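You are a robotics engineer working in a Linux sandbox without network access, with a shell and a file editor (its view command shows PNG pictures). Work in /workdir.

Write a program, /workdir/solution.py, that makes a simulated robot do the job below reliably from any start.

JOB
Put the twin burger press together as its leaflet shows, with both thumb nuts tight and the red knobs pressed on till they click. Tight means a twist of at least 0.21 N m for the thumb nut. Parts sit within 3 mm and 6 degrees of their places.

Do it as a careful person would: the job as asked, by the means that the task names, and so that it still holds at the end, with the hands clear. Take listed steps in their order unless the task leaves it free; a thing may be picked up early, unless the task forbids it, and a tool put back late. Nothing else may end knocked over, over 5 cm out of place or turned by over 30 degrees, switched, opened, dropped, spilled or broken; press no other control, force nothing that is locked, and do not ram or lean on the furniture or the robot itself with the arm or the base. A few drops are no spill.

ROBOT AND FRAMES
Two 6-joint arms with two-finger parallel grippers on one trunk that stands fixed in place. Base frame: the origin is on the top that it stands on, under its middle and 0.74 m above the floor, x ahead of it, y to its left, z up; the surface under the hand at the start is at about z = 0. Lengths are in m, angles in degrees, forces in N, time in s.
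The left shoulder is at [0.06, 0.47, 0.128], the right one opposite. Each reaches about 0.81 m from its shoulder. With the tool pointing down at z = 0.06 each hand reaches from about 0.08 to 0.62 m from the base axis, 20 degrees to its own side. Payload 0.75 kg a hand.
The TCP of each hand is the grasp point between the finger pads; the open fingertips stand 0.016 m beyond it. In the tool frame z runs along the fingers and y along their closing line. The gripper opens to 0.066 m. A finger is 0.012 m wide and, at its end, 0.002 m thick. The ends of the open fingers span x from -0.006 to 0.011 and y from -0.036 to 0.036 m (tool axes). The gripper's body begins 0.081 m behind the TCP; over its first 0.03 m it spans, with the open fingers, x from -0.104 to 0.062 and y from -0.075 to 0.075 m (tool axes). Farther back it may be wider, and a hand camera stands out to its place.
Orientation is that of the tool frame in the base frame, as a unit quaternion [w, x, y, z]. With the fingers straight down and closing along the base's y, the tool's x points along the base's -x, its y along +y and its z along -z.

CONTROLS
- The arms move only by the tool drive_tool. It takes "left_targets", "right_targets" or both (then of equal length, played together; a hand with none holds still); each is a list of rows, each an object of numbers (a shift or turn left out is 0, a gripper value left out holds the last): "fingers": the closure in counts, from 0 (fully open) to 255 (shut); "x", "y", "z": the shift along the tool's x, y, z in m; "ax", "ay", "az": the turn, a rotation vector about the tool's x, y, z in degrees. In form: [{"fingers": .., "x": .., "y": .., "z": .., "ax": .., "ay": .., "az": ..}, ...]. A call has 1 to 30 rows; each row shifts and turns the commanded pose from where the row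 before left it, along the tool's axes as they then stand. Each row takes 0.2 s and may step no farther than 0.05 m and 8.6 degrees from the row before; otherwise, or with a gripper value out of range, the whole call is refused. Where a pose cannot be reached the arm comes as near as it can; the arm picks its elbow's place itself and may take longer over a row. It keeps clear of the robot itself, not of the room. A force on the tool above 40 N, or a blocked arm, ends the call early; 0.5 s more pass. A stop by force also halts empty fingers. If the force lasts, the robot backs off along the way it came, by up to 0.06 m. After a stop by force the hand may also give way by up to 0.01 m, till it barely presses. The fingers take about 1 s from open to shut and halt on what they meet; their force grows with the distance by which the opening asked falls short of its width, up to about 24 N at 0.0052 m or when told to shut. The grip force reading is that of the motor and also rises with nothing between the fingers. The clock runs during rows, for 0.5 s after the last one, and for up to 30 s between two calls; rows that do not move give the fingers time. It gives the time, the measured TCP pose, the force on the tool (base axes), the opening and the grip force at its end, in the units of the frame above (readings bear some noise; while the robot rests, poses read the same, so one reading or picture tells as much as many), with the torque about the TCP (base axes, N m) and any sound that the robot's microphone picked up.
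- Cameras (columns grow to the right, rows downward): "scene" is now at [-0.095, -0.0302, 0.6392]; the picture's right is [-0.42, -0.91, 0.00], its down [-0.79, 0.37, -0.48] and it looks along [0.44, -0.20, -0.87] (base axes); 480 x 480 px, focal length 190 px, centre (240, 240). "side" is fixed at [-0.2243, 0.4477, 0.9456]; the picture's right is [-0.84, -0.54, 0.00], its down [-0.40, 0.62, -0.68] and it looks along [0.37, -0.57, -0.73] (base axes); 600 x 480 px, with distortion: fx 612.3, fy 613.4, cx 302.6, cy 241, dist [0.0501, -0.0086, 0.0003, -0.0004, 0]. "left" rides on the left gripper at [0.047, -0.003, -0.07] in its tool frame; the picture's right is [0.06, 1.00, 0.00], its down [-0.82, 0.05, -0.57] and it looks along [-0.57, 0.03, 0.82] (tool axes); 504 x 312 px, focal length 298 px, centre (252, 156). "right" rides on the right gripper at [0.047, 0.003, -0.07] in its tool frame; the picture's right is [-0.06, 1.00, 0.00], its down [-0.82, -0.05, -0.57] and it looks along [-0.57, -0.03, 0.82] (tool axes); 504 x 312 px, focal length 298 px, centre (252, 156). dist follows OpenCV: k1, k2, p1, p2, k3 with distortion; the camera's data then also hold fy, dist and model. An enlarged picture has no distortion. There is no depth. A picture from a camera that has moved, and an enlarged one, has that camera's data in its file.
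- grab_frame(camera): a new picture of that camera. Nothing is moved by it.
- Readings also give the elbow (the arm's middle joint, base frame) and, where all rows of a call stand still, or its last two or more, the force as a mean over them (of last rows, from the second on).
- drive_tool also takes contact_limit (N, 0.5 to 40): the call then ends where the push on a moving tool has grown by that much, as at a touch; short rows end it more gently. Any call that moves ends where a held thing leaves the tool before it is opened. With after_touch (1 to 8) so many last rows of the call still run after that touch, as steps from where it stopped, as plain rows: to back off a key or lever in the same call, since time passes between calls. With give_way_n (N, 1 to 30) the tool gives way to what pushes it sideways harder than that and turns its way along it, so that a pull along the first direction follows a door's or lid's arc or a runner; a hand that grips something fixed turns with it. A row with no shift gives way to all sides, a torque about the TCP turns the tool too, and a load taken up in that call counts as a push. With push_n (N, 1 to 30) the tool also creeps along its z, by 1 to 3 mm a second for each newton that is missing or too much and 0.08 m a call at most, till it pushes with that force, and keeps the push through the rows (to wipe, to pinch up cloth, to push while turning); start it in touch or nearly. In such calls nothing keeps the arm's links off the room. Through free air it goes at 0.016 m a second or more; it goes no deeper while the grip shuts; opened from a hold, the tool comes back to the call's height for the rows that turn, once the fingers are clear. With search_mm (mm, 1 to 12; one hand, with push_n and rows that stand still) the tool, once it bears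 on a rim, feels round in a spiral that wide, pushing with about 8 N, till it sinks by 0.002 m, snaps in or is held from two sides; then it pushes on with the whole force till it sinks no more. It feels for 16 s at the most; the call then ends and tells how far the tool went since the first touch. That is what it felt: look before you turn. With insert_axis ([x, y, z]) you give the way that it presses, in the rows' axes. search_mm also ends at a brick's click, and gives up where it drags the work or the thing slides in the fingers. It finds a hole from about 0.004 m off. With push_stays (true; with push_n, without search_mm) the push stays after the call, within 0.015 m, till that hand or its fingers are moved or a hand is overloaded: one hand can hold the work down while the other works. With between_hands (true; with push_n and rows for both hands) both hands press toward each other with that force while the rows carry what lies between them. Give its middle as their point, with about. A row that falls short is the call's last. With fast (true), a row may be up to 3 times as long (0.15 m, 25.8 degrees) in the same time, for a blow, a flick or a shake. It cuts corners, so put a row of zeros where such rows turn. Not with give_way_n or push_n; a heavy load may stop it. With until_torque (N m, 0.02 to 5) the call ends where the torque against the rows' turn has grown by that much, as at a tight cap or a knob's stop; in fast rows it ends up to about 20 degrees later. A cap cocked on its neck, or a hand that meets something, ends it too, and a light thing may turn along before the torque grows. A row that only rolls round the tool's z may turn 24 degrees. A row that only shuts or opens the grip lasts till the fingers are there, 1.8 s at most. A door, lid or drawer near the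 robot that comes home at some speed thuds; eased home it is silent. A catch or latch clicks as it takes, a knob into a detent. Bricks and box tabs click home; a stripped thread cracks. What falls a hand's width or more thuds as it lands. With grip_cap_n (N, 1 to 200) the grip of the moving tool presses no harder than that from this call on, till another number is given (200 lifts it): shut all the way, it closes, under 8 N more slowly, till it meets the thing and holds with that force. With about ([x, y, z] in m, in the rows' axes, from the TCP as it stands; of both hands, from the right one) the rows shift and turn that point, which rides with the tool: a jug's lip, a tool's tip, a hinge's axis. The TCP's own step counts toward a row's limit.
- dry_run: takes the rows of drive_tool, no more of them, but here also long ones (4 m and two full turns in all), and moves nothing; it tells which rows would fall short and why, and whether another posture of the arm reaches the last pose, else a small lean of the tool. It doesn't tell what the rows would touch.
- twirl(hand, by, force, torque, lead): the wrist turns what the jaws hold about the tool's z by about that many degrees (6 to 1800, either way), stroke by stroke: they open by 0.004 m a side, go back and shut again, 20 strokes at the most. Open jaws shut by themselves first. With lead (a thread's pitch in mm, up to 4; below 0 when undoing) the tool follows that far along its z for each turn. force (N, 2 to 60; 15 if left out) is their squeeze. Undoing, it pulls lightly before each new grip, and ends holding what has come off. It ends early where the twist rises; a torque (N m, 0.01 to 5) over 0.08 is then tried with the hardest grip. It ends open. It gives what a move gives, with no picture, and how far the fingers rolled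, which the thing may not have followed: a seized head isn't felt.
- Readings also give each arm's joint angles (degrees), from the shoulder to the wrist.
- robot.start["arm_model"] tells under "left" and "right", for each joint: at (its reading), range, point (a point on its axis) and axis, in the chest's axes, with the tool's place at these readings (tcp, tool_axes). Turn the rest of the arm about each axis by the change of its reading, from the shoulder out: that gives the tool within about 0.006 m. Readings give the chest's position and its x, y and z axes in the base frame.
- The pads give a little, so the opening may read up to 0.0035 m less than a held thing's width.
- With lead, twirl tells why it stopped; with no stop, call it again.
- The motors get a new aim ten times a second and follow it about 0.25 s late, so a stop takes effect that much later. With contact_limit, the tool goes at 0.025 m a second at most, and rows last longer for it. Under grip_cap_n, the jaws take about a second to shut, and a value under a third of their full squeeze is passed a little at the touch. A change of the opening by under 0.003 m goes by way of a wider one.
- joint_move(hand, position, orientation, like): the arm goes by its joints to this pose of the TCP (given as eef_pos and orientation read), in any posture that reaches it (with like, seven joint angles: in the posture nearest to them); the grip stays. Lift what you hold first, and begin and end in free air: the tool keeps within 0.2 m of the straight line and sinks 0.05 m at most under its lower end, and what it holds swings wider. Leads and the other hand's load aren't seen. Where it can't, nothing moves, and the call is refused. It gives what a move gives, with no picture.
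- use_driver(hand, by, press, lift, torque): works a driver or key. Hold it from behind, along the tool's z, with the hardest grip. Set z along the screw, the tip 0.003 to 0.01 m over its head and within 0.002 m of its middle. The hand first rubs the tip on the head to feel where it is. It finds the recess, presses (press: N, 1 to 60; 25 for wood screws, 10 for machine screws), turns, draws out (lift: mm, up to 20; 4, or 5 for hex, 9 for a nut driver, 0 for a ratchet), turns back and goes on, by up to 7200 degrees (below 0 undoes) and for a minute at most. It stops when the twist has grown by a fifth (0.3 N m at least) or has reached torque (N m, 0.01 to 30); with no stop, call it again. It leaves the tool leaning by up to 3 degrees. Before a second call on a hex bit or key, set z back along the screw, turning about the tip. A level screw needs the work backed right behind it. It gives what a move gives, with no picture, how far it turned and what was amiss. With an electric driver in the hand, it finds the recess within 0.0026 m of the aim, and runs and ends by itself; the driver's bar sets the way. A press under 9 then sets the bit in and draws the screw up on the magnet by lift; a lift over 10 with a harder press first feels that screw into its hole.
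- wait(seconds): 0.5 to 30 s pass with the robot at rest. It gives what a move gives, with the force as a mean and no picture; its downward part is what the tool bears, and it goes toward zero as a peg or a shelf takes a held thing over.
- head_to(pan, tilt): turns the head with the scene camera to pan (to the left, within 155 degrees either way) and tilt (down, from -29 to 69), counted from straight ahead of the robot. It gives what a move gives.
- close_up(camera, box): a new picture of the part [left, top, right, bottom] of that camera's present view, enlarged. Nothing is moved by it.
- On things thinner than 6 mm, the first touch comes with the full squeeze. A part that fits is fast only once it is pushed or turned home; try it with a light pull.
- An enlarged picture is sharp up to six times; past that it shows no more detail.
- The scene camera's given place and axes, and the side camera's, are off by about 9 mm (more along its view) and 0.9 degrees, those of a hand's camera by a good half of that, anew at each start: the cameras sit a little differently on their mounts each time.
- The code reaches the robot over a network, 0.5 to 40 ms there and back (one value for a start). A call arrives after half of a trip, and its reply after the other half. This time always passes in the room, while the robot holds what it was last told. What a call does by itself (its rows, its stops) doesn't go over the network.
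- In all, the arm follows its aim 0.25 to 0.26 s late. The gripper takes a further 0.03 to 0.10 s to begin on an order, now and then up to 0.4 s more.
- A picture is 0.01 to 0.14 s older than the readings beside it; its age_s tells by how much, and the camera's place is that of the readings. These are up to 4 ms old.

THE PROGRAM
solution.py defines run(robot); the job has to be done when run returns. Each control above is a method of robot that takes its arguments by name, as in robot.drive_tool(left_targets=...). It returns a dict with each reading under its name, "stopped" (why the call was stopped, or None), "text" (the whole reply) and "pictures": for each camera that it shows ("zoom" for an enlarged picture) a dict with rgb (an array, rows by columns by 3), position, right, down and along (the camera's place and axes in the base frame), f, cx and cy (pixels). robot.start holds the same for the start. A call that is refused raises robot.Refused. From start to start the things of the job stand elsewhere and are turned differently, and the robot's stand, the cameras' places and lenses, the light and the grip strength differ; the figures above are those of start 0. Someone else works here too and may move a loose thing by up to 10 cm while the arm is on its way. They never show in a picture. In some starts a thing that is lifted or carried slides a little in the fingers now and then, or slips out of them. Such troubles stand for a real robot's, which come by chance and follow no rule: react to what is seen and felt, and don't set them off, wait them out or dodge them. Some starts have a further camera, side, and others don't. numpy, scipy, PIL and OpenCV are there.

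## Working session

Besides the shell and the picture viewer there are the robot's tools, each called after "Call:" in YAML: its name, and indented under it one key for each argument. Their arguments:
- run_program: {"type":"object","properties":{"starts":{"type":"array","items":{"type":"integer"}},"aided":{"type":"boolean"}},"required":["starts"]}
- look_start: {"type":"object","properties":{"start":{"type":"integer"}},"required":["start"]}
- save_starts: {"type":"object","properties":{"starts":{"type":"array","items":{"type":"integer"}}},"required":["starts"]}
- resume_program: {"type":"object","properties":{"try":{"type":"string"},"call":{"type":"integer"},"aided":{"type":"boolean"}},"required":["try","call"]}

Start 0 reads:
clock: 0.0
left_eef_pos: [0.3961, 0.4704, 0.2048]
left_orientation: [-0.003, 0.001, 1.0, -0.001]
left_contact_force: [-0.2, 0.6, 0.5]
left_ft_torque: [0.01, 0.01, 0.0]
left_grip_width: 0.066
left_gripper_force: 0.1
left_joint angles: [-0.1, -3.9, 0.0, 99.0, 0.1, 85.4, -0.2]
left_elbow: [0.099, 0.4701, 0.4311]
right_eef_pos: [0.3414, -0.4575, 0.3216]
right_orientation: [-0.004, -0.001, 1.0, -0.002]
right_contact_force: [0.8, -0.1, -0.2]
right_ft_torque: [-0.04, 0.0, -0.01]
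right_grip_width: 0.066
right_gripper_force: 0.0
right_joint angles: [2.6, -11.9, 0.0, 85.0, -0.1, 107.4, 2.5]
right_elbow: [0.056, -0.47, 0.4341]
chest position: [-0.0001, 0.0002, 0.1279]
chest axes: [[1.0, 0.0, 0.0], [0.0, 1.0, 0.0], [0.0, 0.0, 1.0]]
head pan, tilt: [-24.9, 61.0]
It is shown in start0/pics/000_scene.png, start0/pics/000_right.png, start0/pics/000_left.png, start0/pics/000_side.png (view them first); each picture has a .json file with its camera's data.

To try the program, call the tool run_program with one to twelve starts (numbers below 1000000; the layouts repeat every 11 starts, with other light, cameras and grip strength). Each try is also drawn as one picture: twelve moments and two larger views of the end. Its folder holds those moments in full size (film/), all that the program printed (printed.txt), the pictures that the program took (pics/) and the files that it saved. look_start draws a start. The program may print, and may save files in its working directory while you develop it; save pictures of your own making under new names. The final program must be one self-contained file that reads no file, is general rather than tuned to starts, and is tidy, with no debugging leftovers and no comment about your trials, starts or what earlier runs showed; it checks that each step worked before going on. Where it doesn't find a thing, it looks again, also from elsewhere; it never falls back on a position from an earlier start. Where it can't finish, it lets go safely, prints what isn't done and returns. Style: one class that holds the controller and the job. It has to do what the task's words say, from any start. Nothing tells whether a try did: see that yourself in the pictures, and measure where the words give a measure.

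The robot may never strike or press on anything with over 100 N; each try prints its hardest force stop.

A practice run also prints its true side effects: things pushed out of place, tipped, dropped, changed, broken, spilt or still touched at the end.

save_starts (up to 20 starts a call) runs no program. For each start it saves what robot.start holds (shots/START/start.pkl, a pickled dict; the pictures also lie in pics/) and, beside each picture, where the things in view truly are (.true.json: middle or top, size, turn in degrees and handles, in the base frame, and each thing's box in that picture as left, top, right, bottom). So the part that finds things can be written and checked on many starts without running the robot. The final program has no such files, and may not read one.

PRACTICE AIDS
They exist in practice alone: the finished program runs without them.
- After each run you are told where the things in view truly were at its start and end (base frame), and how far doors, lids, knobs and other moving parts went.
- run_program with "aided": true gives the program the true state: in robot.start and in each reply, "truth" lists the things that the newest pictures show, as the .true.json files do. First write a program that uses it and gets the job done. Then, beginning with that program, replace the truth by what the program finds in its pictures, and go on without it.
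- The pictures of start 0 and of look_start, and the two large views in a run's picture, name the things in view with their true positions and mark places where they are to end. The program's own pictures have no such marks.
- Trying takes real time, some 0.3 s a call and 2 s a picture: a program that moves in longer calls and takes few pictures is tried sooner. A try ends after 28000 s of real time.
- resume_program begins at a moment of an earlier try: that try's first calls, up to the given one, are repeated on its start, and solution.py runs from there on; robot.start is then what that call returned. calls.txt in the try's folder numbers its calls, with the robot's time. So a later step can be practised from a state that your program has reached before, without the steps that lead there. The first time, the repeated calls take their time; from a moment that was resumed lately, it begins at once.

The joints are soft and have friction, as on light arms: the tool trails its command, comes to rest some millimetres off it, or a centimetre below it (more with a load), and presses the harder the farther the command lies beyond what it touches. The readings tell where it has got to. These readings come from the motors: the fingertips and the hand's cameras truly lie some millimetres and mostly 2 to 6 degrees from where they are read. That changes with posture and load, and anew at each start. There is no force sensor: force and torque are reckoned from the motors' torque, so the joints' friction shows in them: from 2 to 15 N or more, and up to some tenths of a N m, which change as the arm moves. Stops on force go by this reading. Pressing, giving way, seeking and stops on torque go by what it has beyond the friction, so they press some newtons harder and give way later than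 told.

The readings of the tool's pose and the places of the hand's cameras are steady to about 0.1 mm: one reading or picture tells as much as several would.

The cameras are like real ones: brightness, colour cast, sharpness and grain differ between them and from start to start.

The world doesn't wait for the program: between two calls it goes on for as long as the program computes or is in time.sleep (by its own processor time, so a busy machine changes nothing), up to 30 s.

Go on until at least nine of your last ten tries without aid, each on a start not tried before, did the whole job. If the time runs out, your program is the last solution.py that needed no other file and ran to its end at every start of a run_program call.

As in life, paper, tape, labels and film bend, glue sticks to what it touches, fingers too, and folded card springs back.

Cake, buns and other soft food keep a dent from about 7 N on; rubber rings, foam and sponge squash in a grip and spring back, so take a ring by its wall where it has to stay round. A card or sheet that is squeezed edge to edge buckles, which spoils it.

```bash
cd /workdir; ls -laR . | head -50; cat start0/pics/*.json; nproc; python3 -V; pip list 2>/dev/null
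```

```text
.:
total 16
drwxr-xr-x  4 agent agent 4096 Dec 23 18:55 .
drwxr-xr-x 22 root  root  4096 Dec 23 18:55 ..
drwxr-xr-x  2 agent agent 4096 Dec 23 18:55 pics
drwxr-xr-x  3 agent agent 4096 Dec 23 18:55 start0

./pics:
total 8
drwxr-xr-x 2 agent agent 4096 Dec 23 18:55 .
drwxr-xr-x 4 agent agent 4096 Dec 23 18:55 ..

./start0:
total 12
drwxr-xr-x 3 agent agent 4096 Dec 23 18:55 .
drwxr-xr-x 4 agent agent 4096 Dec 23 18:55 ..
drwxr-xr-x 2 agent agent 4096 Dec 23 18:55 pics

./start0/pics:
total 1196
drwxr-xr-x 2 agent agent   4096 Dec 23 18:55 .
drwxr-xr-x 3 agent agent   4096 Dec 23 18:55 ..
-rw-r--r-- 1 agent agent    197 Jan  1  1970 000_left.json
-rw-r--r-- 1 agent agent 209730 Jan  1  1970 000_left.png
-rw-r--r-- 1 agent agent    200 Jan  1  1970 000_right.json
-rw-r--r-- 1 agent agent 191848 Jan  1  1970 000_right.png
-rw-r--r-- 1 agent agent    200 Jan  1  1970 000_scene.json
-rw-r--r-- 1 agent agent 359250 Jan  1  1970 000_scene.png
-rw-r--r-- 1 agent agent    278 Jan  1  1970 000_side.json
-rw-r--r-- 1 agent agent 431860 Jan  1  1970 000_side.png
{"position": [0.3496, 0.4676, 0.2758], "right": [-0.0591, 0.9983, -0.0026], "down": [0.8211, 0.05, 0.5686], "along": [0.5678, 0.0315, -0.8226], "f": 298.2, "cx": 252.0, "cy": 156.0, "age_s": 0.049}{"position": [0.2958, -0.4543, 0.3916], "right": [0.0578, 0.9983, -0.0046], "down": [0.8211, -0.0449, 0.569], "along": [0.5679, -0.0366, -0.8223], "f": 298.2, "cx": 252.0, "cy": 156.0, "age_s": 0.048}{"position": [-0.095, -0.0302, 0.6392], "right": [-0.4205, -0.9073, 0.0], "down": [-0.7936, 0.3678, -0.4848], "along": [0.4398, -0.2038, -0.8746], "f": 190.5, "cx": 240.0, "cy": 240.0, "age_s": 0.038}{"position": [-0.2243, 0.4477, 0.9456], "right": [-0.8429, -0.538, 0.0], "down": [-0.3951, 0.6189, -0.6788], "along": [0.3653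, -0.5722, -0.7343], "f": 612.3, "cx": 302.6, "cy": 241.0, "fy": 613.4, "dist": [0.0501, -0.0086, 0.0003, -0.0004, 0], "model": "radial", "age_s": 0.088}2
Python 3.13.15
```

View /workdir/start0/pics/000_scene.png

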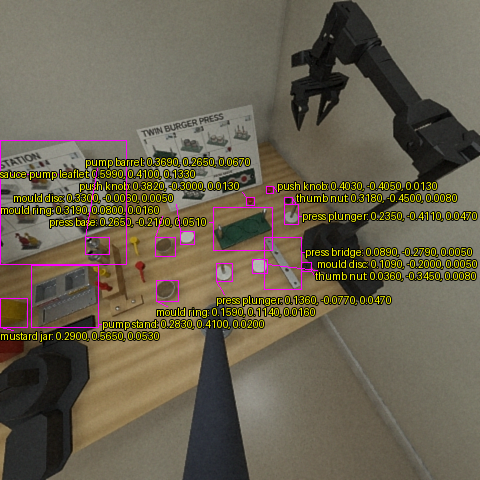

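View /workdir/start0/pics/000_side.png

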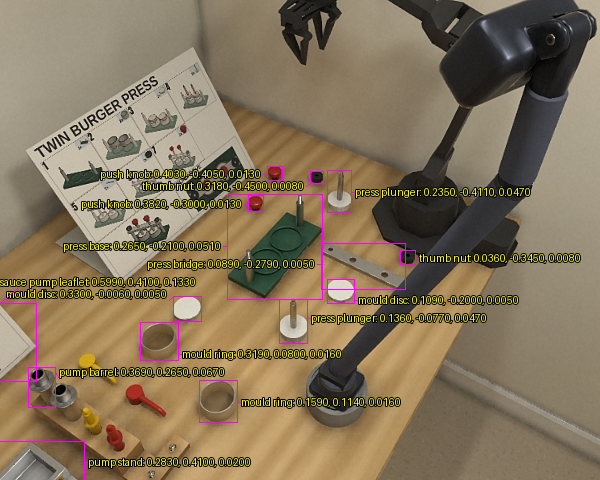

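View /workdir/start0/pics/000_right.png

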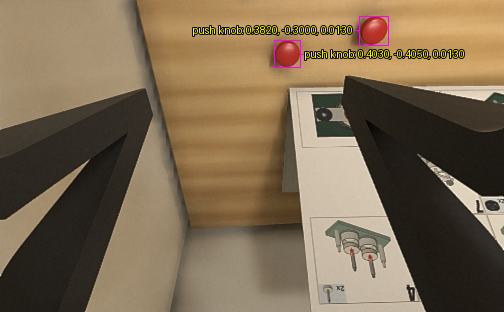

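View /workdir/start0/pics/000_left.png

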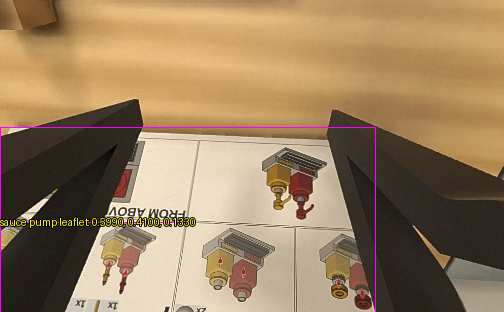

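Call:
save_starts:
  starts: [0,1,2,3,4,5,6,7,8,9,10,11,12,13,14,15,16,17,18,19]

```text
shots/0: start.pkl, pics/000_scene.true.json, pics/000_right.true.json, pics/000_left.true.json, pics/000_side.true.json
shots/1: start.pkl, pics/000_scene.true.json, pics/000_right.true.json, pics/000_left.true.json, pics/000_side.true.json
shots/2: start.pkl, pics/000_scene.true.json, pics/000_right.true.json, pics/000_left.true.json, pics/000_side.true.json
shots/3: start.pkl, pics/000_scene.true.json, pics/000_right.true.json, pics/000_left.true.json, pics/000_side.true.json
shots/4: start.pkl, pics/000_scene.true.json, pics/000_right.true.json, pics/000_left.true.json, pics/000_side.true.json
shots/5: start.pkl, pics/000_scene.true.json, pics/000_right.true.json, pics/000_left.true.json, pics/000_side.true.json
shots/6: start.pkl, pics/000_scene.true.json, pics/000_right.true.json, pics/000_left.true.json, pics/000_side.true.json
shots/7: start.pkl, pics/000_scene.true.json, pics/000_right.true.json, pics/000_left.true.json, pics/000_side.true.json
shots/8: start.pkl, pics/000_scene.true.json, pics/000_right.true.json, pics/000_left.true.json, pics/000_side.true.json
shots/9: start.pkl, pics/000_scene.true.json, pics/000_right.true.json, pics/000_left.true.json, pics/000_side.true.json
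shots/10: start.pkl, pics/000_scene.true.json, pics/000_right.true.json, pics/000_left.true.json, pics/000_side.true.json
shots/11: start.pkl, pics/000_scene.true.json, pics/000_right.true.json, pics/000_left.true.json, pics/000_side.true.json
shots/12: start.pkl, pics/000_scene.true.json, pics/000_right.true.json, pics/000_left.true.json, pics/000_side.true.json
shots/13: start.pkl, pics/000_scene.true.json, pics/000_right.true.json, pics/000_left.true.json, pics/000_side.true.json
shots/14: start.pkl, pics/000_scene.true.json, pics/000_right.true.json, pics/000_left.true.json, pics/000_side.true.json
shots/15: start.pkl, pics/000_scene.true.json, pics/000_right.true.json, pics/000_left.true.json, pics/000_side.true.json
shots/16: start.pkl, pics/000_scene.true.json, pics/000_right.true.json, pics/000_left.true.json, pics/000_side.true.json
shots/17: start.pkl, pics/000_scene.true.json, pics/000_right.true.json, pics/000_left.true.json, pics/000_side.true.json
shots/18: start.pkl, pics/000_scene.true.json, pics/000_right.true.json, pics/000_left.true.json, pics/000_side.true.json
shots/19: start.pkl, pics/000_scene.true.json, pics/000_right.true.json, pics/000_left.true.json, pics/000_side.true.json
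```

Call:
look_start:
  start: 1

```text
clock: 0.0
left_eef_pos: [0.2898, 0.0173, 0.2174]
left_orientation: [-0.004, 0.0, 1.0, 0.007]
left_contact_force: [0.3, -0.8, 0.0]
left_ft_torque: [0.02, -0.01, 0.01]
left_grip_width: 0.0659
left_gripper_force: 0.2
left_joint angles: [63.1, 35.1, 0.0, 39.9, 0.0, 105.9, 63.0]
left_elbow: [0.1599, 0.2729, 0.3388]
right_eef_pos: [0.3892, -0.34, 0.2202]
right_orientation: [-0.004, -0.002, 1.0, -0.003]
right_contact_force: [0.2, 0.2, -0.1]
right_ft_torque: [-0.02, 0.03, -0.02]
right_grip_width: 0.0659
right_gripper_force: 0.1
right_joint angles: [21.6, -0.6, 0.0, 92.4, -0.1, 88.9, 21.3]
right_elbow: [0.1119, -0.4489, 0.429]
chest position: [-0.0, -0.0001, 0.1279]
chest axes: [[1.0, 0.0, 0.0], [0.0, 1.0, 0.0], [0.0, 0.0, 1.0]]
head pan, tilt: [-22.1, 60.6]
pictures: runs/002_start1/pics/000_scene.png, runs/002_start1/pics/000_right.png, runs/002_start1/pics/000_left.png, runs/002_start1/pics/000_side.png
```

```bash
cd /workdir; ls shots/0 shots/0/pics; cat shots/0/pics/000_scene.true.json; echo; cat shots/0/pics/000_side.true.json; python3 -c "
import pickle
d=pickle.load(open('shots/0/start.pkl','rb'))
for k,v in d.items():
    if k=='pictures':
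        for c,p in v.items(): print(c,{a:(b if a!='rgb' else b.shape) for a,b in p.items()})
    else: print(k,repr(v))
"; python3 -c "import cv2,scipy,numpy,PIL;print(cv2.__version__,scipy.__version__,numpy.__version__,PIL.__version__)"; python3 -c "import matplotlib"; python3 -c "import mujoco"; which gcc g++; free -g
```

```text
shots/0:
pics
start.pkl

shots/0/pics:
000_left.json
000_left.png
000_left.true.json
000_right.json
000_right.png
000_right.true.json
000_scene.json
000_scene.png
000_scene.true.json
000_side.json
000_side.png
000_side.true.json
{"time_s": 0.0, "things": [{"name": "press base", "centre": [0.265, -0.21, 0.051], "size": [0.21, 0.09, 0.102], "yaw": -90.0, "tilt": 0, "foot_top_z": [0.0, 0.102], "box": [213, 207, 272, 250]}, {"name": "press bridge", "centre": [0.089, -0.279, 0.005], "size": [0.204, 0.028, 0.01], "yaw": -180.0, "tilt": 0, "foot_top_z": [0.0, 0.01], "box": [264, 237, 301, 289]}, {"name": "mould ring", "centre": [0.319, 0.08, 0.016], "size": [0.06, 0.06, 0.032], "yaw": -7.0, "tilt": 0, "foot_top_z": [0.0, 0.032], "box": [155, 237, 175, 256]}, {"name": "mould disc", "centre": [0.33, -0.006, 0.005], "size": [0.052, 0.052, 0.01], "yaw": 10.0, "tilt": 0, "foot_top_z": [0.0, 0.01], "box": [180, 231, 194, 244]}, {"name": "press plunger", "centre": [0.136, -0.077, 0.047], "size": [0.052, 0.052, 0.094], "yaw": 132.0, "tilt": 0, "foot_top_z": [0.0, 0.095], "box": [216, 263, 232, 281]}, {"name": "mould ring", "centre": [0.159, 0.114, 0.016], "size": [0.06, 0.06, 0.032], "yaw": -7.0, "tilt": 0, "foot_top_z": [0.0, 0.032], "box": [156, 280, 178, 301]}, {"name": "mould disc", "centre": [0.109, -0.2, 0.005], "size": [0.052, 0.052, 0.01], "yaw": -34.0, "tilt": 0, "foot_top_z": [0.0, 0.01], "box": [252, 259, 267, 273]}, {"name": "press plunger", "centre":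 [0.235, -0.411, 0.047], "size": [0.052, 0.052, 0.094], "yaw": -27.0, "tilt": 0, "foot_top_z": [0.0, 0.095], "box": [284, 204, 298, 224]}, {"name": "thumb nut", "centre": [0.318, -0.45, 0.008], "size": [0.03, 0.03, 0.015], "yaw": -168.0, "tilt": 0, "foot_top_z": [0.0, 0.015], "box": [284, 197, 292, 204]}, {"name": "push knob", "centre": [0.382, -0.3, 0.013], "size": [0.032, 0.032, 0.026], "yaw": -65.0, "tilt": 0, "foot_top_z": [0.0, 0.026], "box": [246, 197, 254, 205]}, {"name": "thumb nut", "centre": [0.036, -0.345, 0.008], "size": [0.03, 0.03, 0.015], "yaw": -17.0, "tilt": 0, "foot_top_z": [0.0, 0.015], "box": [301, 262, 311, 271]}, {"name": "push knob", "centre": [0.403, -0.405, 0.013], "size": [0.032, 0.032, 0.026], "yaw": 122.0, "tilt": 0, "foot_top_z": [0.0, 0.026], "box": [266, 186, 273, 193]}, {"name": "mustard jar", "centre": [0.29, 0.565, 0.053], "size": [0.056, 0.056, 0.106], "yaw": -93.0, "tilt": 0, "foot_top_z": [0.0, 0.106], "box": [0, 298, 27, 327]}, {"name": "pump stand", "centre": [0.283, 0.41, 0.02], "size": [0.164, 0.131, 0.04], "yaw": -90.0, "tilt": 0, "foot_top_z": [0.0, 0.04], "box": [31, 265, 98, 327]}, {"name": "sauce pump leaflet", "centre": [0.599, 0.41, 0.133], "size": [0.42, 0.193, 0.265], "yaw": -90.0, "tilt": 0, "foot_top_z": [0.0, 0.265], "box": [0, 140, 126, 264]}, {"name": "pump barrel", "centre": [0.369, 0.265, 0.067], "size": [0.038, 0.038, 0.121], "yaw": 90.0, "tilt": 0, "foot_top_z": [0.006, 0.127], "box": [85, 237, 109, 254]}]}
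{"time_s": 0.0, "things": [{"name": "press base", "centre": [0.265, -0.21, 0.051], "size": [0.21, 0.09, 0.102], "yaw": -90.0, "tilt": 0, "foot_top_z": [0.0, 0.102], "box": [227, 194, 322, 299]}, {"name": "press bridge", "centre": [0.089, -0.279, 0.005], "size": [0.204, 0.028, 0.01], "yaw": -180.0, "tilt": 0, "foot_top_z": [0.0, 0.01], "box": [321, 243, 405, 289]}, {"name": "mould ring", "centre": [0.319, 0.08, 0.016], "size": [0.06, 0.06, 0.032], "yaw": -7.0, "tilt": 0, "foot_top_z": [0.0, 0.032], "box": [140, 322, 178, 360]}, {"name": "mould disc", "centre": [0.33, -0.006, 0.005], "size": [0.052, 0.052, 0.01], "yaw": 10.0, "tilt": 0, "foot_top_z": [0.0, 0.01], "box": [173, 296, 201, 321]}, {"name": "press plunger", "centre": [0.136, -0.077, 0.047], "size": [0.052, 0.052, 0.094], "yaw": 132.0, "tilt": 0, "foot_top_z": [0.0, 0.095], "box": [279, 299, 307, 343]}, {"name": "mould ring", "centre": [0.159, 0.114, 0.016], "size": [0.06, 0.06, 0.032], "yaw": -7.0, "tilt": 0, "foot_top_z": [0.0, 0.032], "box": [199, 380, 237, 422]}, {"name": "mould disc", "centre": [0.109, -0.2, 0.005], "size": [0.052, 0.052, 0.01], "yaw": -34.0, "tilt": 0, "foot_top_z": [0.0, 0.01], "box": [327, 279, 354, 303]}, {"name": "press plunger", "centre": [0.235, -0.411, 0.047], "size": [0.052, 0.052, 0.094], "yaw": -27.0, "tilt": 0, "foot_top_z": [0.0, 0.095], "box": [327, 170, 351, 212]}, {"name": "thumb nut", "centre": [0.318, -0.45, 0.008], "size": [0.03, 0.03, 0.015], "yaw": -168.0, "tilt": 0, "foot_top_z": [0.0, 0.015], "box": [310, 171, 323, 183]}, {"name": "push knob", "centre": [0.382, -0.3, 0.013], "size": [0.032, 0.032, 0.026], "yaw": -65.0, "tilt": 0, "foot_top_z": [0.0, 0.026], "box": [248, 195, 263, 211]}, {"name": "thumb nut", "centre": [0.036, -0.345, 0.008], "size": [0.03, 0.03, 0.015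], "yaw": -17.0, "tilt": 0, "foot_top_z": [0.0, 0.015], "box": [400, 250, 415, 264]}, {"name": "push knob", "centre": [0.403, -0.405, 0.013], "size": [0.032, 0.032, 0.026], "yaw": 122.0, "tilt": 0, "foot_top_z": [0.0, 0.026], "box": [267, 166, 282, 180]}, {"name": "mustard jar", "centre": [0.29, 0.565, 0.053], "size": [0.056, 0.056, 0.106], "yaw": -93.0, "tilt": 0, "foot_top_z": [0.0, 0.106]}, {"name": "pump stand", "centre": [0.283, 0.41, 0.02], "size": [0.164, 0.131, 0.04], "yaw": -90.0, "tilt": 0, "foot_top_z": [0.0, 0.04], "box": [-4, 441, 84, 486]}, {"name": "sauce pump leaflet", "centre": [0.599, 0.41, 0.133], "size": [0.42, 0.193, 0.265], "yaw": -90.0, "tilt": 0, "foot_top_z": [0.0, 0.265], "box": [-2, 303, 36, 381]}, {"name": "pump barrel", "centre": [0.369, 0.265, 0.067], "size": [0.038, 0.038, 0.121], "yaw": 90.0, "tilt": 0, "foot_top_z": [0.006, 0.127], "box": [28, 367, 55, 407]}]}stopped None
text 'clock: 0.0\nleft_eef_pos: [0.3961, 0.4704, 0.2048]\nleft_orientation: [-0.003, 0.001, 1.0, -0.001]\nleft_contact_force: [-0.2, 0.6, 0.5]\nleft_ft_torque: [0.01, 0.01, 0.0]\nleft_grip_width: 0.066\nleft_gripper_force: 0.1\nleft_joint angles: [-0.1, -3.9, 0.0, 99.0, 0.1, 85.4, -0.2]\nleft_elbow: [0.099, 0.4701, 0.4311]\nright_eef_pos: [0.3414, -0.4575, 0.3216]\nright_orientation: [-0.004, -0.001, 1.0, -0.002]\nright_contact_force: [0.8, -0.1, -0.2]\nright_ft_torque: [-0.04, 0.0, -0.01]\nright_grip_width: 0.066\nright_gripper_force: 0.0\nright_joint angles: [2.6, -11.9, 0.0, 85.0, -0.1, 107.4, 2.5]\nright_elbow: [0.056, -0.47, 0.4341]\nchest position: [-0.0001, 0.0002, 0.1279]\nchest axes: [[1.0, 0.0, 0.0], [0.0, 1.0, 0.0], [0.0, 0.0, 1.0]]\nhead pan, tilt: [-24.9, 61.0]'
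clock 0.0
left_eef_pos [0.3961, 0.4704, 0.2048]
left_orientation [-0.003, 0.001, 1.0, -0.001]
left_contact_force [-0.2, 0.6, 0.5]
left_ft_torque [0.01, 0.01, 0.0]
left_grip_width 0.066
left_gripper_force 0.1
left_joint angles [-0.1, -3.9, 0.0, 99.0, 0.1, 85.4, -0.2]
left_elbow [0.099, 0.4701, 0.4311]
right_eef_pos [0.3414, -0.4575, 0.3216]
right_orientation [-0.004, -0.001, 1.0, -0.002]
right_contact_force [0.8, -0.1, -0.2]
right_ft_torque [-0.04, 0.0, -0.01]
right_grip_width 0.066
right_gripper_force 0.0
right_joint angles [2.6, -11.9, 0.0, 85.0, -0.1, 107.4, 2.5]
right_elbow [0.056, -0.47, 0.4341]
chest position [-0.0001, 0.0002, 0.1279]
chest axes [[1.0, 0.0, 0.0], [0.0, 1.0, 0.0], [0.0, 0.0, 1.0]]
head pan, tilt [-24.9, 61.0]
scene {'position': array([-0.095 , -0.0302,  0.6392]), 'right': array([-0.4205, -0.9073,  0.    ]), 'down': array([-0.7936,  0.3678, -0.4848]), 'along': array([ 0.4398, -0.2038, -0.8746]), 'f': 190.5, 'cx': 240.0, 'cy': 240.0, 'age_s': 0.038, 'rgb': (480, 480, 3)}
right {'position': array([ 0.2958, -0.4543,  0.3916]), 'right': array([ 0.0578,  0.9983, -0.0046]), 'down': array([ 0.8211, -0.0449,  0.569 ]), 'along': array([ 0.5679, -0.0366, -0.8223]), 'f': 298.2, 'cx': 252.0, 'cy': 156.0, 'age_s': 0.048, 'rgb': (312, 504, 3)}
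left {'position': array([0.3496, 0.4676, 0.2758]), 'right': array([-0.0591,  0.9983, -0.0026]), 'down': array([0.8211, 0.05  , 0.5686]), 'along': array([ 0.5678,  0.0315, -0.8226]), 'f': 298.2, 'cx': 252.0, 'cy': 156.0, 'age_s': 0.049, 'rgb': (312, 504, 3)}
side {'position': array([-0.2243,  0.4477,  0.9456]), 'right': array([-0.8429, -0.538 ,  0.    ]), 'down': array([-0.3951,  0.6189, -0.6788]), 'along': array([ 0.3653, -0.5722, -0.7343]), 'f': 612.3, 'cx': 302.6, 'cy': 241.0, 'fy': 613.4, 'dist': array([ 0.0501, -0.0086,  0.0003, -0.0004,  0.    ]), 'model': 'radial', 'age_s': 0.088, 'rgb': (480, 600, 3)}
arm_model {'left': {'at': [-0.09, -3.93, 0.0, 99.04, 0.09, 85.37, -0.22], 'range': [[-175.0, 175.0], [-104.0, 70.0], [0.0, 0.0], [2.0, 178.0], [-175.0, 175.0], [-105.0, 126.0], [-175.0, 175.0]], 'point': [[0.06, 0.47, -0.048], [0.06, 0.47, 0.0], [0.06, 0.47, 0.0], [0.0989, 0.4701, 0.3034], [0.2981, 0.4704, 0.2856], [0.3977, 0.4706, 0.2767], [0.3968, 0.4704, 0.1719]], 'axis': [[0.0, 0.0, -1.0], [-0.0017, 1.0, 0.0], [0.0, 0.0, 0.0], [-0.0017, 1.0, 0.0], [-0.996, -0.0016, 0.0891], [-0.0018, 1.0, -0.0015], [0.0084, 0.0015, 1.0]], 'slides': [False, False, False, False, False, False, False], 'tcp': [0.3961, 0.4703, 0.0769], 'tool_axes': [[-1.0, 0.0013, 0.0076], [0.0013, 1.0, -0.0015], [-0.0076, -0.0015, -1.0]]}, 'right': {'at': [2.61, -11.93, 0.0, 85.0, -0.14, 107.41, 2.45], 'range': [[-175.0, 175.0], [-104.0, 70.0], [0.0, 0.0], [2.0, 178.0], [-175.0, 175.0], [-105.0, 126.0], [-175.0, 175.0]], 'point': [[0.06, -0.47, -0.048], [0.06, -0.47, 0.0], [0.06, -0.47, 0.0], [0.0562, -0.4702, 0.3059], [0.2474, -0.4614, 0.3641], [0.3429, -0.4571, 0.3932], [0.3421, -0.4574, 0.2885]], 'axis': [[0.0, 0.0, 1.0], [-0.0456, 0.999, 0.0], [0.0, 0.0, 0.0], [-0.0456, 0.999, 0.0], [0.9557, 0.0436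, 0.2912], [-0.0449, 0.999, -0.0023], [-0.0082, -0.0027, -1.0]], 'slides': [False, False, False, False, False, False, False], 'tcp': [0.3414, -0.4576, 0.1935], 'tool_axes': [[-1.0, -0.0013, 0.0075], [-0.0013, 1.0, -0.0026], [-0.0074, -0.0027, -1.0]]}}
4.12.0 1.16.1 2.3.5 12.3.0
               total        used        free      shared  buff/cache   available
Mem:               3           0           3           0           0           3
Swap:              0           0           0Traceback (most recent call last):
  File "<string>", line 1, in <module>
    import matplotlib
ModuleNotFoundError: No module named 'matplotlib'
which: no gcc in (/usr/local/sbin:/usr/local/bin:/usr/sbin:/usr/bin:/sbin:/bin)
which: no g++ in (/usr/local/sbin:/usr/local/bin:/usr/sbin:/usr/bin:/sbin:/bin)
```

View /workdir/runs/002_start1/pics/000_scene.png

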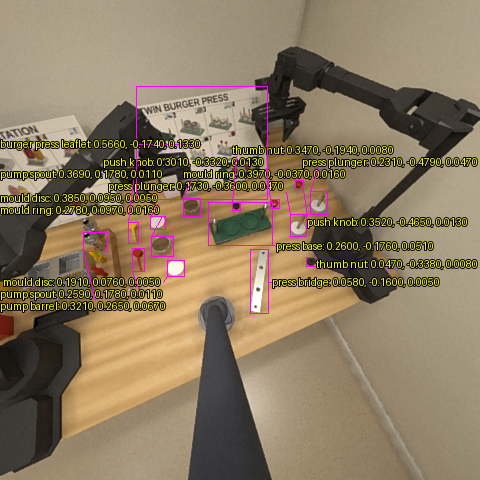

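View /workdir/runs/002_start1/pics/000_side.png

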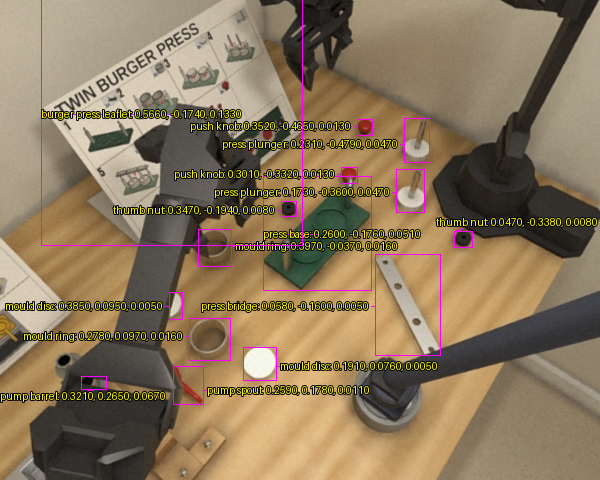

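```bash
cd /workdir; cat > solution.py <<'EOF'
def run(robot):
    r = robot.close_up(camera="side", box=[20,40,260,280])
    print(r["text"]); print({k:v for k,v in r["pictures"]["zoom"].items() if k!='rgb'}, r["pictures"]["zoom"]["rgb"].shape)
    robot.close_up(camera="side", box=[20,120,140,240])
    robot.close_up(camera="side", box=[110,40,230,160])
    robot.close_up(camera="side", box=[130,130,250,250])
    robot.close_up(camera="side", box=[220,180,340,300])
    robot.close_up(camera="side", box=[300,160,420,280])
    robot.close_up(camera="side", box=[130,290,250,430])
    r = robot.head_to(pan=-18, tilt=38)
    print(r["text"], r["pictures"].keys())
    r = robot.close_up(camera="scene", box=[160,160,320,320])
    print({k:v for k,v in r["pictures"]["zoom"].items() if k!='rgb'}, r["pictures"]["zoom"]["rgb"].shape)
    robot.close_up(camera="scene", box=[165,190,245,270])
    robot.close_up(camera="scene", box=[235,190,315,270])
    r = robot.grab_frame(camera="scene")
    print(r["text"])
EOF
```

```text
(no output)
```

Call:
run_program:
  starts: [0]

```text
start 0: the program ran to its end; ended at 1 s after 12 calls; force stops 0; side effects: none; picture: runs/003_start0/film.png
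truly, at the start (base frame, m): press base middle [0.265, -0.21, 0.051], turned -90.0 degrees; press bridge middle [0.089, -0.279, 0.005], turned -180.0 degrees; mould ring middle [0.319, 0.08, 0.016], turned -7.0 degrees; mould disc middle [0.33, -0.006, 0.005], turned 10.0 degrees; press plunger middle [0.136, -0.077, 0.047], turned 132.0 degrees; mould ring middle [0.159, 0.114, 0.016], turned -7.0 degrees; mould disc middle [0.109, -0.2, 0.005], turned -34.0 degrees; press plunger middle [0.235, -0.411, 0.047], turned -27.0 degrees; thumb nut middle [0.318, -0.45, 0.008], turned -168.0 degrees; push knob middle [0.382, -0.3, 0.013], turned -65.0 degrees; thumb nut middle [0.036, -0.345, 0.008], turned -17.0 degrees; push knob middle [0.403, -0.405, 0.013], turned 122.0 degrees; mustard jar middle [0.29, 0.565, 0.053], turned -93.0 degrees; pump stand middle [0.283, 0.41, 0.02], turned -90.0 degrees; sauce pump leaflet middle [0.599, 0.41, 0.133], turned -90.0 degrees; pump barrel middle [0.369, 0.265, 0.067], turned 90.0 degrees
truly, at the end (base frame, m): press base middle [0.265, -0.21, 0.051], turned -90.0 degrees; press bridge middle [0.089, -0.279, 0.005], turned -180.0 degrees; mould ring middle [0.319, 0.08, 0.016], turned -7.0 degrees; mould disc middle [0.33, -0.006, 0.005], turned 10.0 degrees; press plunger middle [0.136, -0.077, 0.047], turned 132.0 degrees; mould ring middle [0.159, 0.114, 0.016], turned -7.0 degrees; mould disc middle [0.109, -0.2, 0.005], turned -34.0 degrees; press plunger middle [0.235, -0.411, 0.047], turned -27.0 degrees; thumb nut middle [0.318, -0.45, 0.008], turned -168.0 degrees; push knob middle [0.382, -0.3, 0.013], turned -65.0 degrees; thumb nut middle [0.036, -0.345, 0.008], turned -17.0 degrees; push knob middle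 [0.403, -0.405, 0.013], turned 122.0 degrees; mustard jar middle [0.29, 0.565, 0.053], turned -93.0 degrees; pump stand middle [0.283, 0.41, 0.02], turned -90.0 degrees; sauce pump leaflet middle [0.599, 0.41, 0.133], turned -90.0 degrees; pump barrel middle [0.369, 0.265, 0.067], turned 90.0 degrees
2.01 times; it has an f, cx and cy of its own
{'position': array([-0.2243,  0.4477,  0.9456]), 'right': array([-0.8429, -0.538 ,  0.    ]), 'down': array([-0.3951,  0.6189, -0.6788]), 'along': array([ 0.3653, -0.5722, -0.7343]), 'f': 1228.9, 'cx': 602.9, 'cy': 400.5, 'age_s': 0.062} (479, 600, 3)
clock: 1.4
left_eef_pos: [0.3961, 0.4703, 0.2049]
left_orientation: [-0.003, 0.001, 1.0, -0.001]
left_contact_force: [0.5, 0.2, 0.6]
left_ft_torque: [-0.01, 0.04, 0.01]
left_grip_width: 0.066
left_gripper_force: 0.1
left_joint angles: [-0.1, -3.9, 0.0, 99.0, 0.1, 85.4, -0.2]
left_elbow: [0.099, 0.4701, 0.4311]
right_eef_pos: [0.3414, -0.4574, 0.3216]
right_orientation: [-0.004, -0.001, 1.0, -0.001]
right_contact_force: [-0.6, 0.8, -0.7]
right_ft_torque: [0.0, -0.08, -0.04]
right_grip_width: 0.066
right_gripper_force: 0.0
right_joint angles: [2.6, -11.9, 0.0, 85.0, -0.1, 107.4, 2.5]
right_elbow: [0.056, -0.47, 0.4341]
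chest position: [-0.0001, 0.0002, 0.1279]
chest axes: [[1.0, 0.0, 0.0], [0.0, 1.0, 0.0], [0.0, 0.0, 1.0]]
head pan, tilt: [-18.0, 38.1] dict_keys([])
{'position': array([-0.0684, -0.0298,  0.6733]), 'right': array([-0.3094, -0.9509,  0.    ]), 'down': array([-0.5866,  0.1909, -0.7871]), 'along': array([ 0.7484, -0.2435, -0.6169]), 'f': 571.4, 'cx': 240.0, 'cy': 240.0, 'age_s': 0.022} (480, 480, 3)
taken
```

```bash
cd /workdir; ls -R runs/003_start0; cat runs/003_start0/calls.txt
```

```text
runs/003_start0:
calls.txt
film
film.png
pics
printed.txt
solution.py

runs/003_start0/film:
00_0s.png
01_0s.png
02_0s.png
03_1s.png
04_1s.png
05_1s.png
06_1s.png
07_1s.png
08_1s.png
09_1s.png
10_1s.png
11_1s.png

runs/003_start0/pics:
000_left.json
000_left.png
000_right.json
000_right.png
000_scene.json
000_scene.png
000_side.json
000_side.png
001_zoom.json
001_zoom.png
002_zoom.json
002_zoom.png
003_zoom.json
003_zoom.png
004_zoom.json
004_zoom.png
005_zoom.json
005_zoom.png
006_zoom.json
006_zoom.png
007_zoom.json
007_zoom.png
009_zoom.json
009_zoom.png
010_zoom.json
010_zoom.png
011_zoom.json
011_zoom.png
012_scene.json
012_scene.png
1 0.0 s close_up
2 0.1 s close_up
3 0.1 s close_up
4 0.1 s close_up
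5 0.1 s close_up
6 0.1 s close_up
7 0.1 s close_up
8 1.4 s head_to
9 1.4 s close_up
10 1.4 s close_up
11 1.4 s close_up
12 1.4 s grab_frame
```

View /workdir/runs/003_start0/film.png

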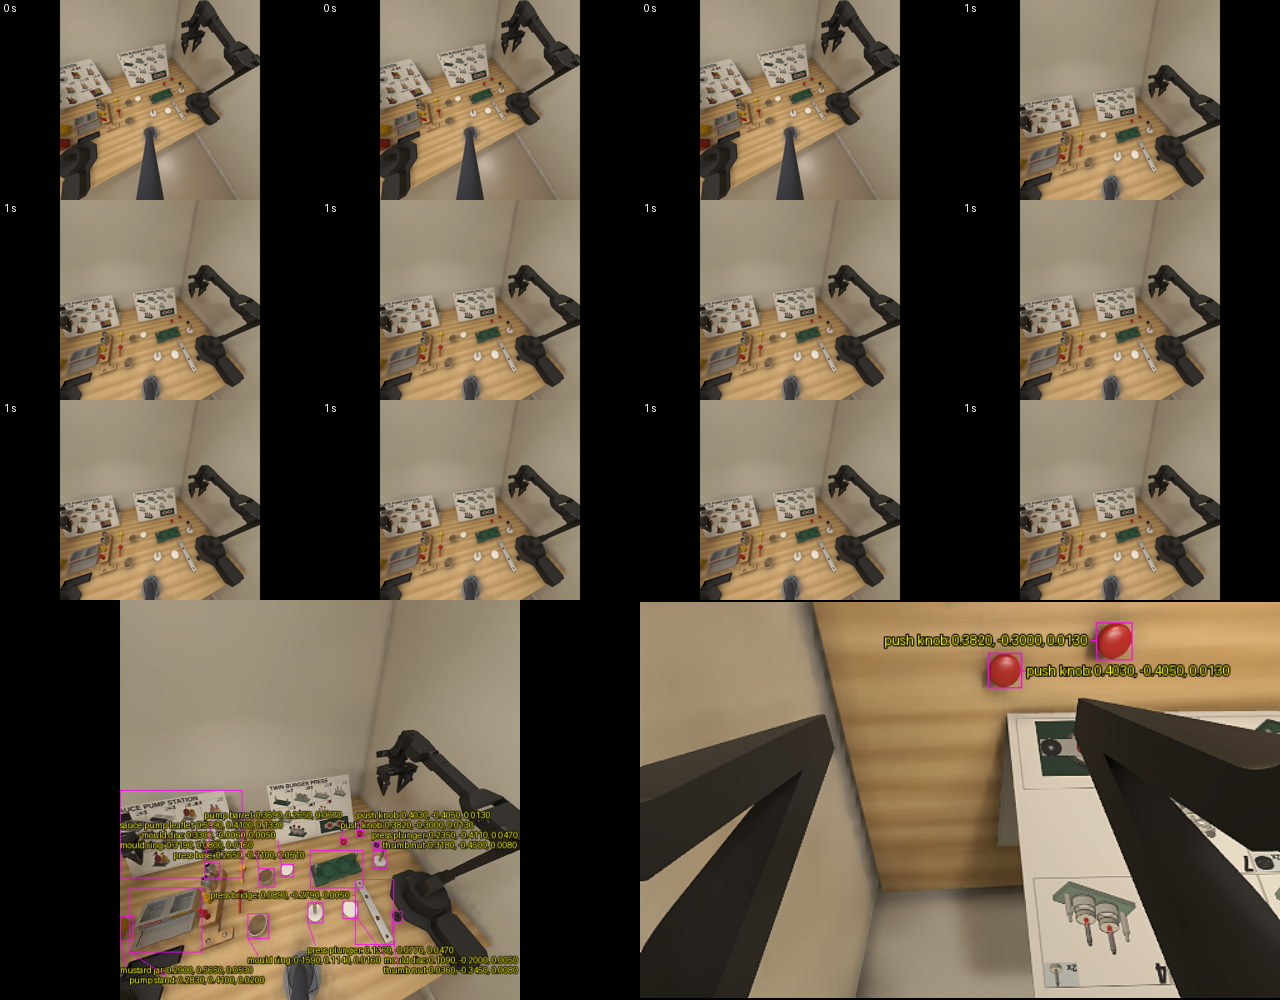

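```bash
cd /workdir; mkdir -p tmp; cat > mont.py <<'EOF'
import sys, cv2, numpy as np
def montage(ims, cols=2, scale=1.0, labels=None):
    ims=[cv2.resize(i,None,fx=scale,fy=scale,interpolation=cv2.INTER_CUBIC if scale>1 else cv2.INTER_AREA) for i in ims]
    h=max(i.shape[0] for i in ims); w=max(i.shape[1] for i in ims)
    rows=(len(ims)+cols-1)//cols
    out=np.zeros((rows*h,cols*w,3),np.uint8)
    for k,i in enumerate(ims):
        r,c=divmod(k,cols); out[r*h:r*h+i.shape[0],c*w:c*w+i.shape[1]]=i
        if labels: cv2.putText(out,labels[k],(c*w+3,r*h+14),0,0.45,(0,255,255),1,cv2.LINE_AA)
    return out
if __name__=="__main__":
    out,cols,scale=sys.argv[1],int(sys.argv[2]),float(sys.argv[3])
    fs=sys.argv[4:]
    cv2.imwrite(out,montage([cv2.imread(f) for f in fs],cols,scale,['/'.join(f.split('/')[-3:]).replace('/pics','').replace('.png','') for f in fs]))
EOF
P=runs/003_start0/pics; python3 mont.py tmp/a.png 2 1.2 $P/001_zoom.png $P/002_zoom.png $P/003_zoom.png $P/004_zoom.png;  python3 mont.py tmp/b.png 2 1.2 $P/005_zoom.png $P/006_zoom.png $P/007_zoom.png $P/009_zoom.png; python3 mont.py tmp/c.png 2 1.6 $P/010_zoom.png $P/011_zoom.png
```

```text
(no output)
```

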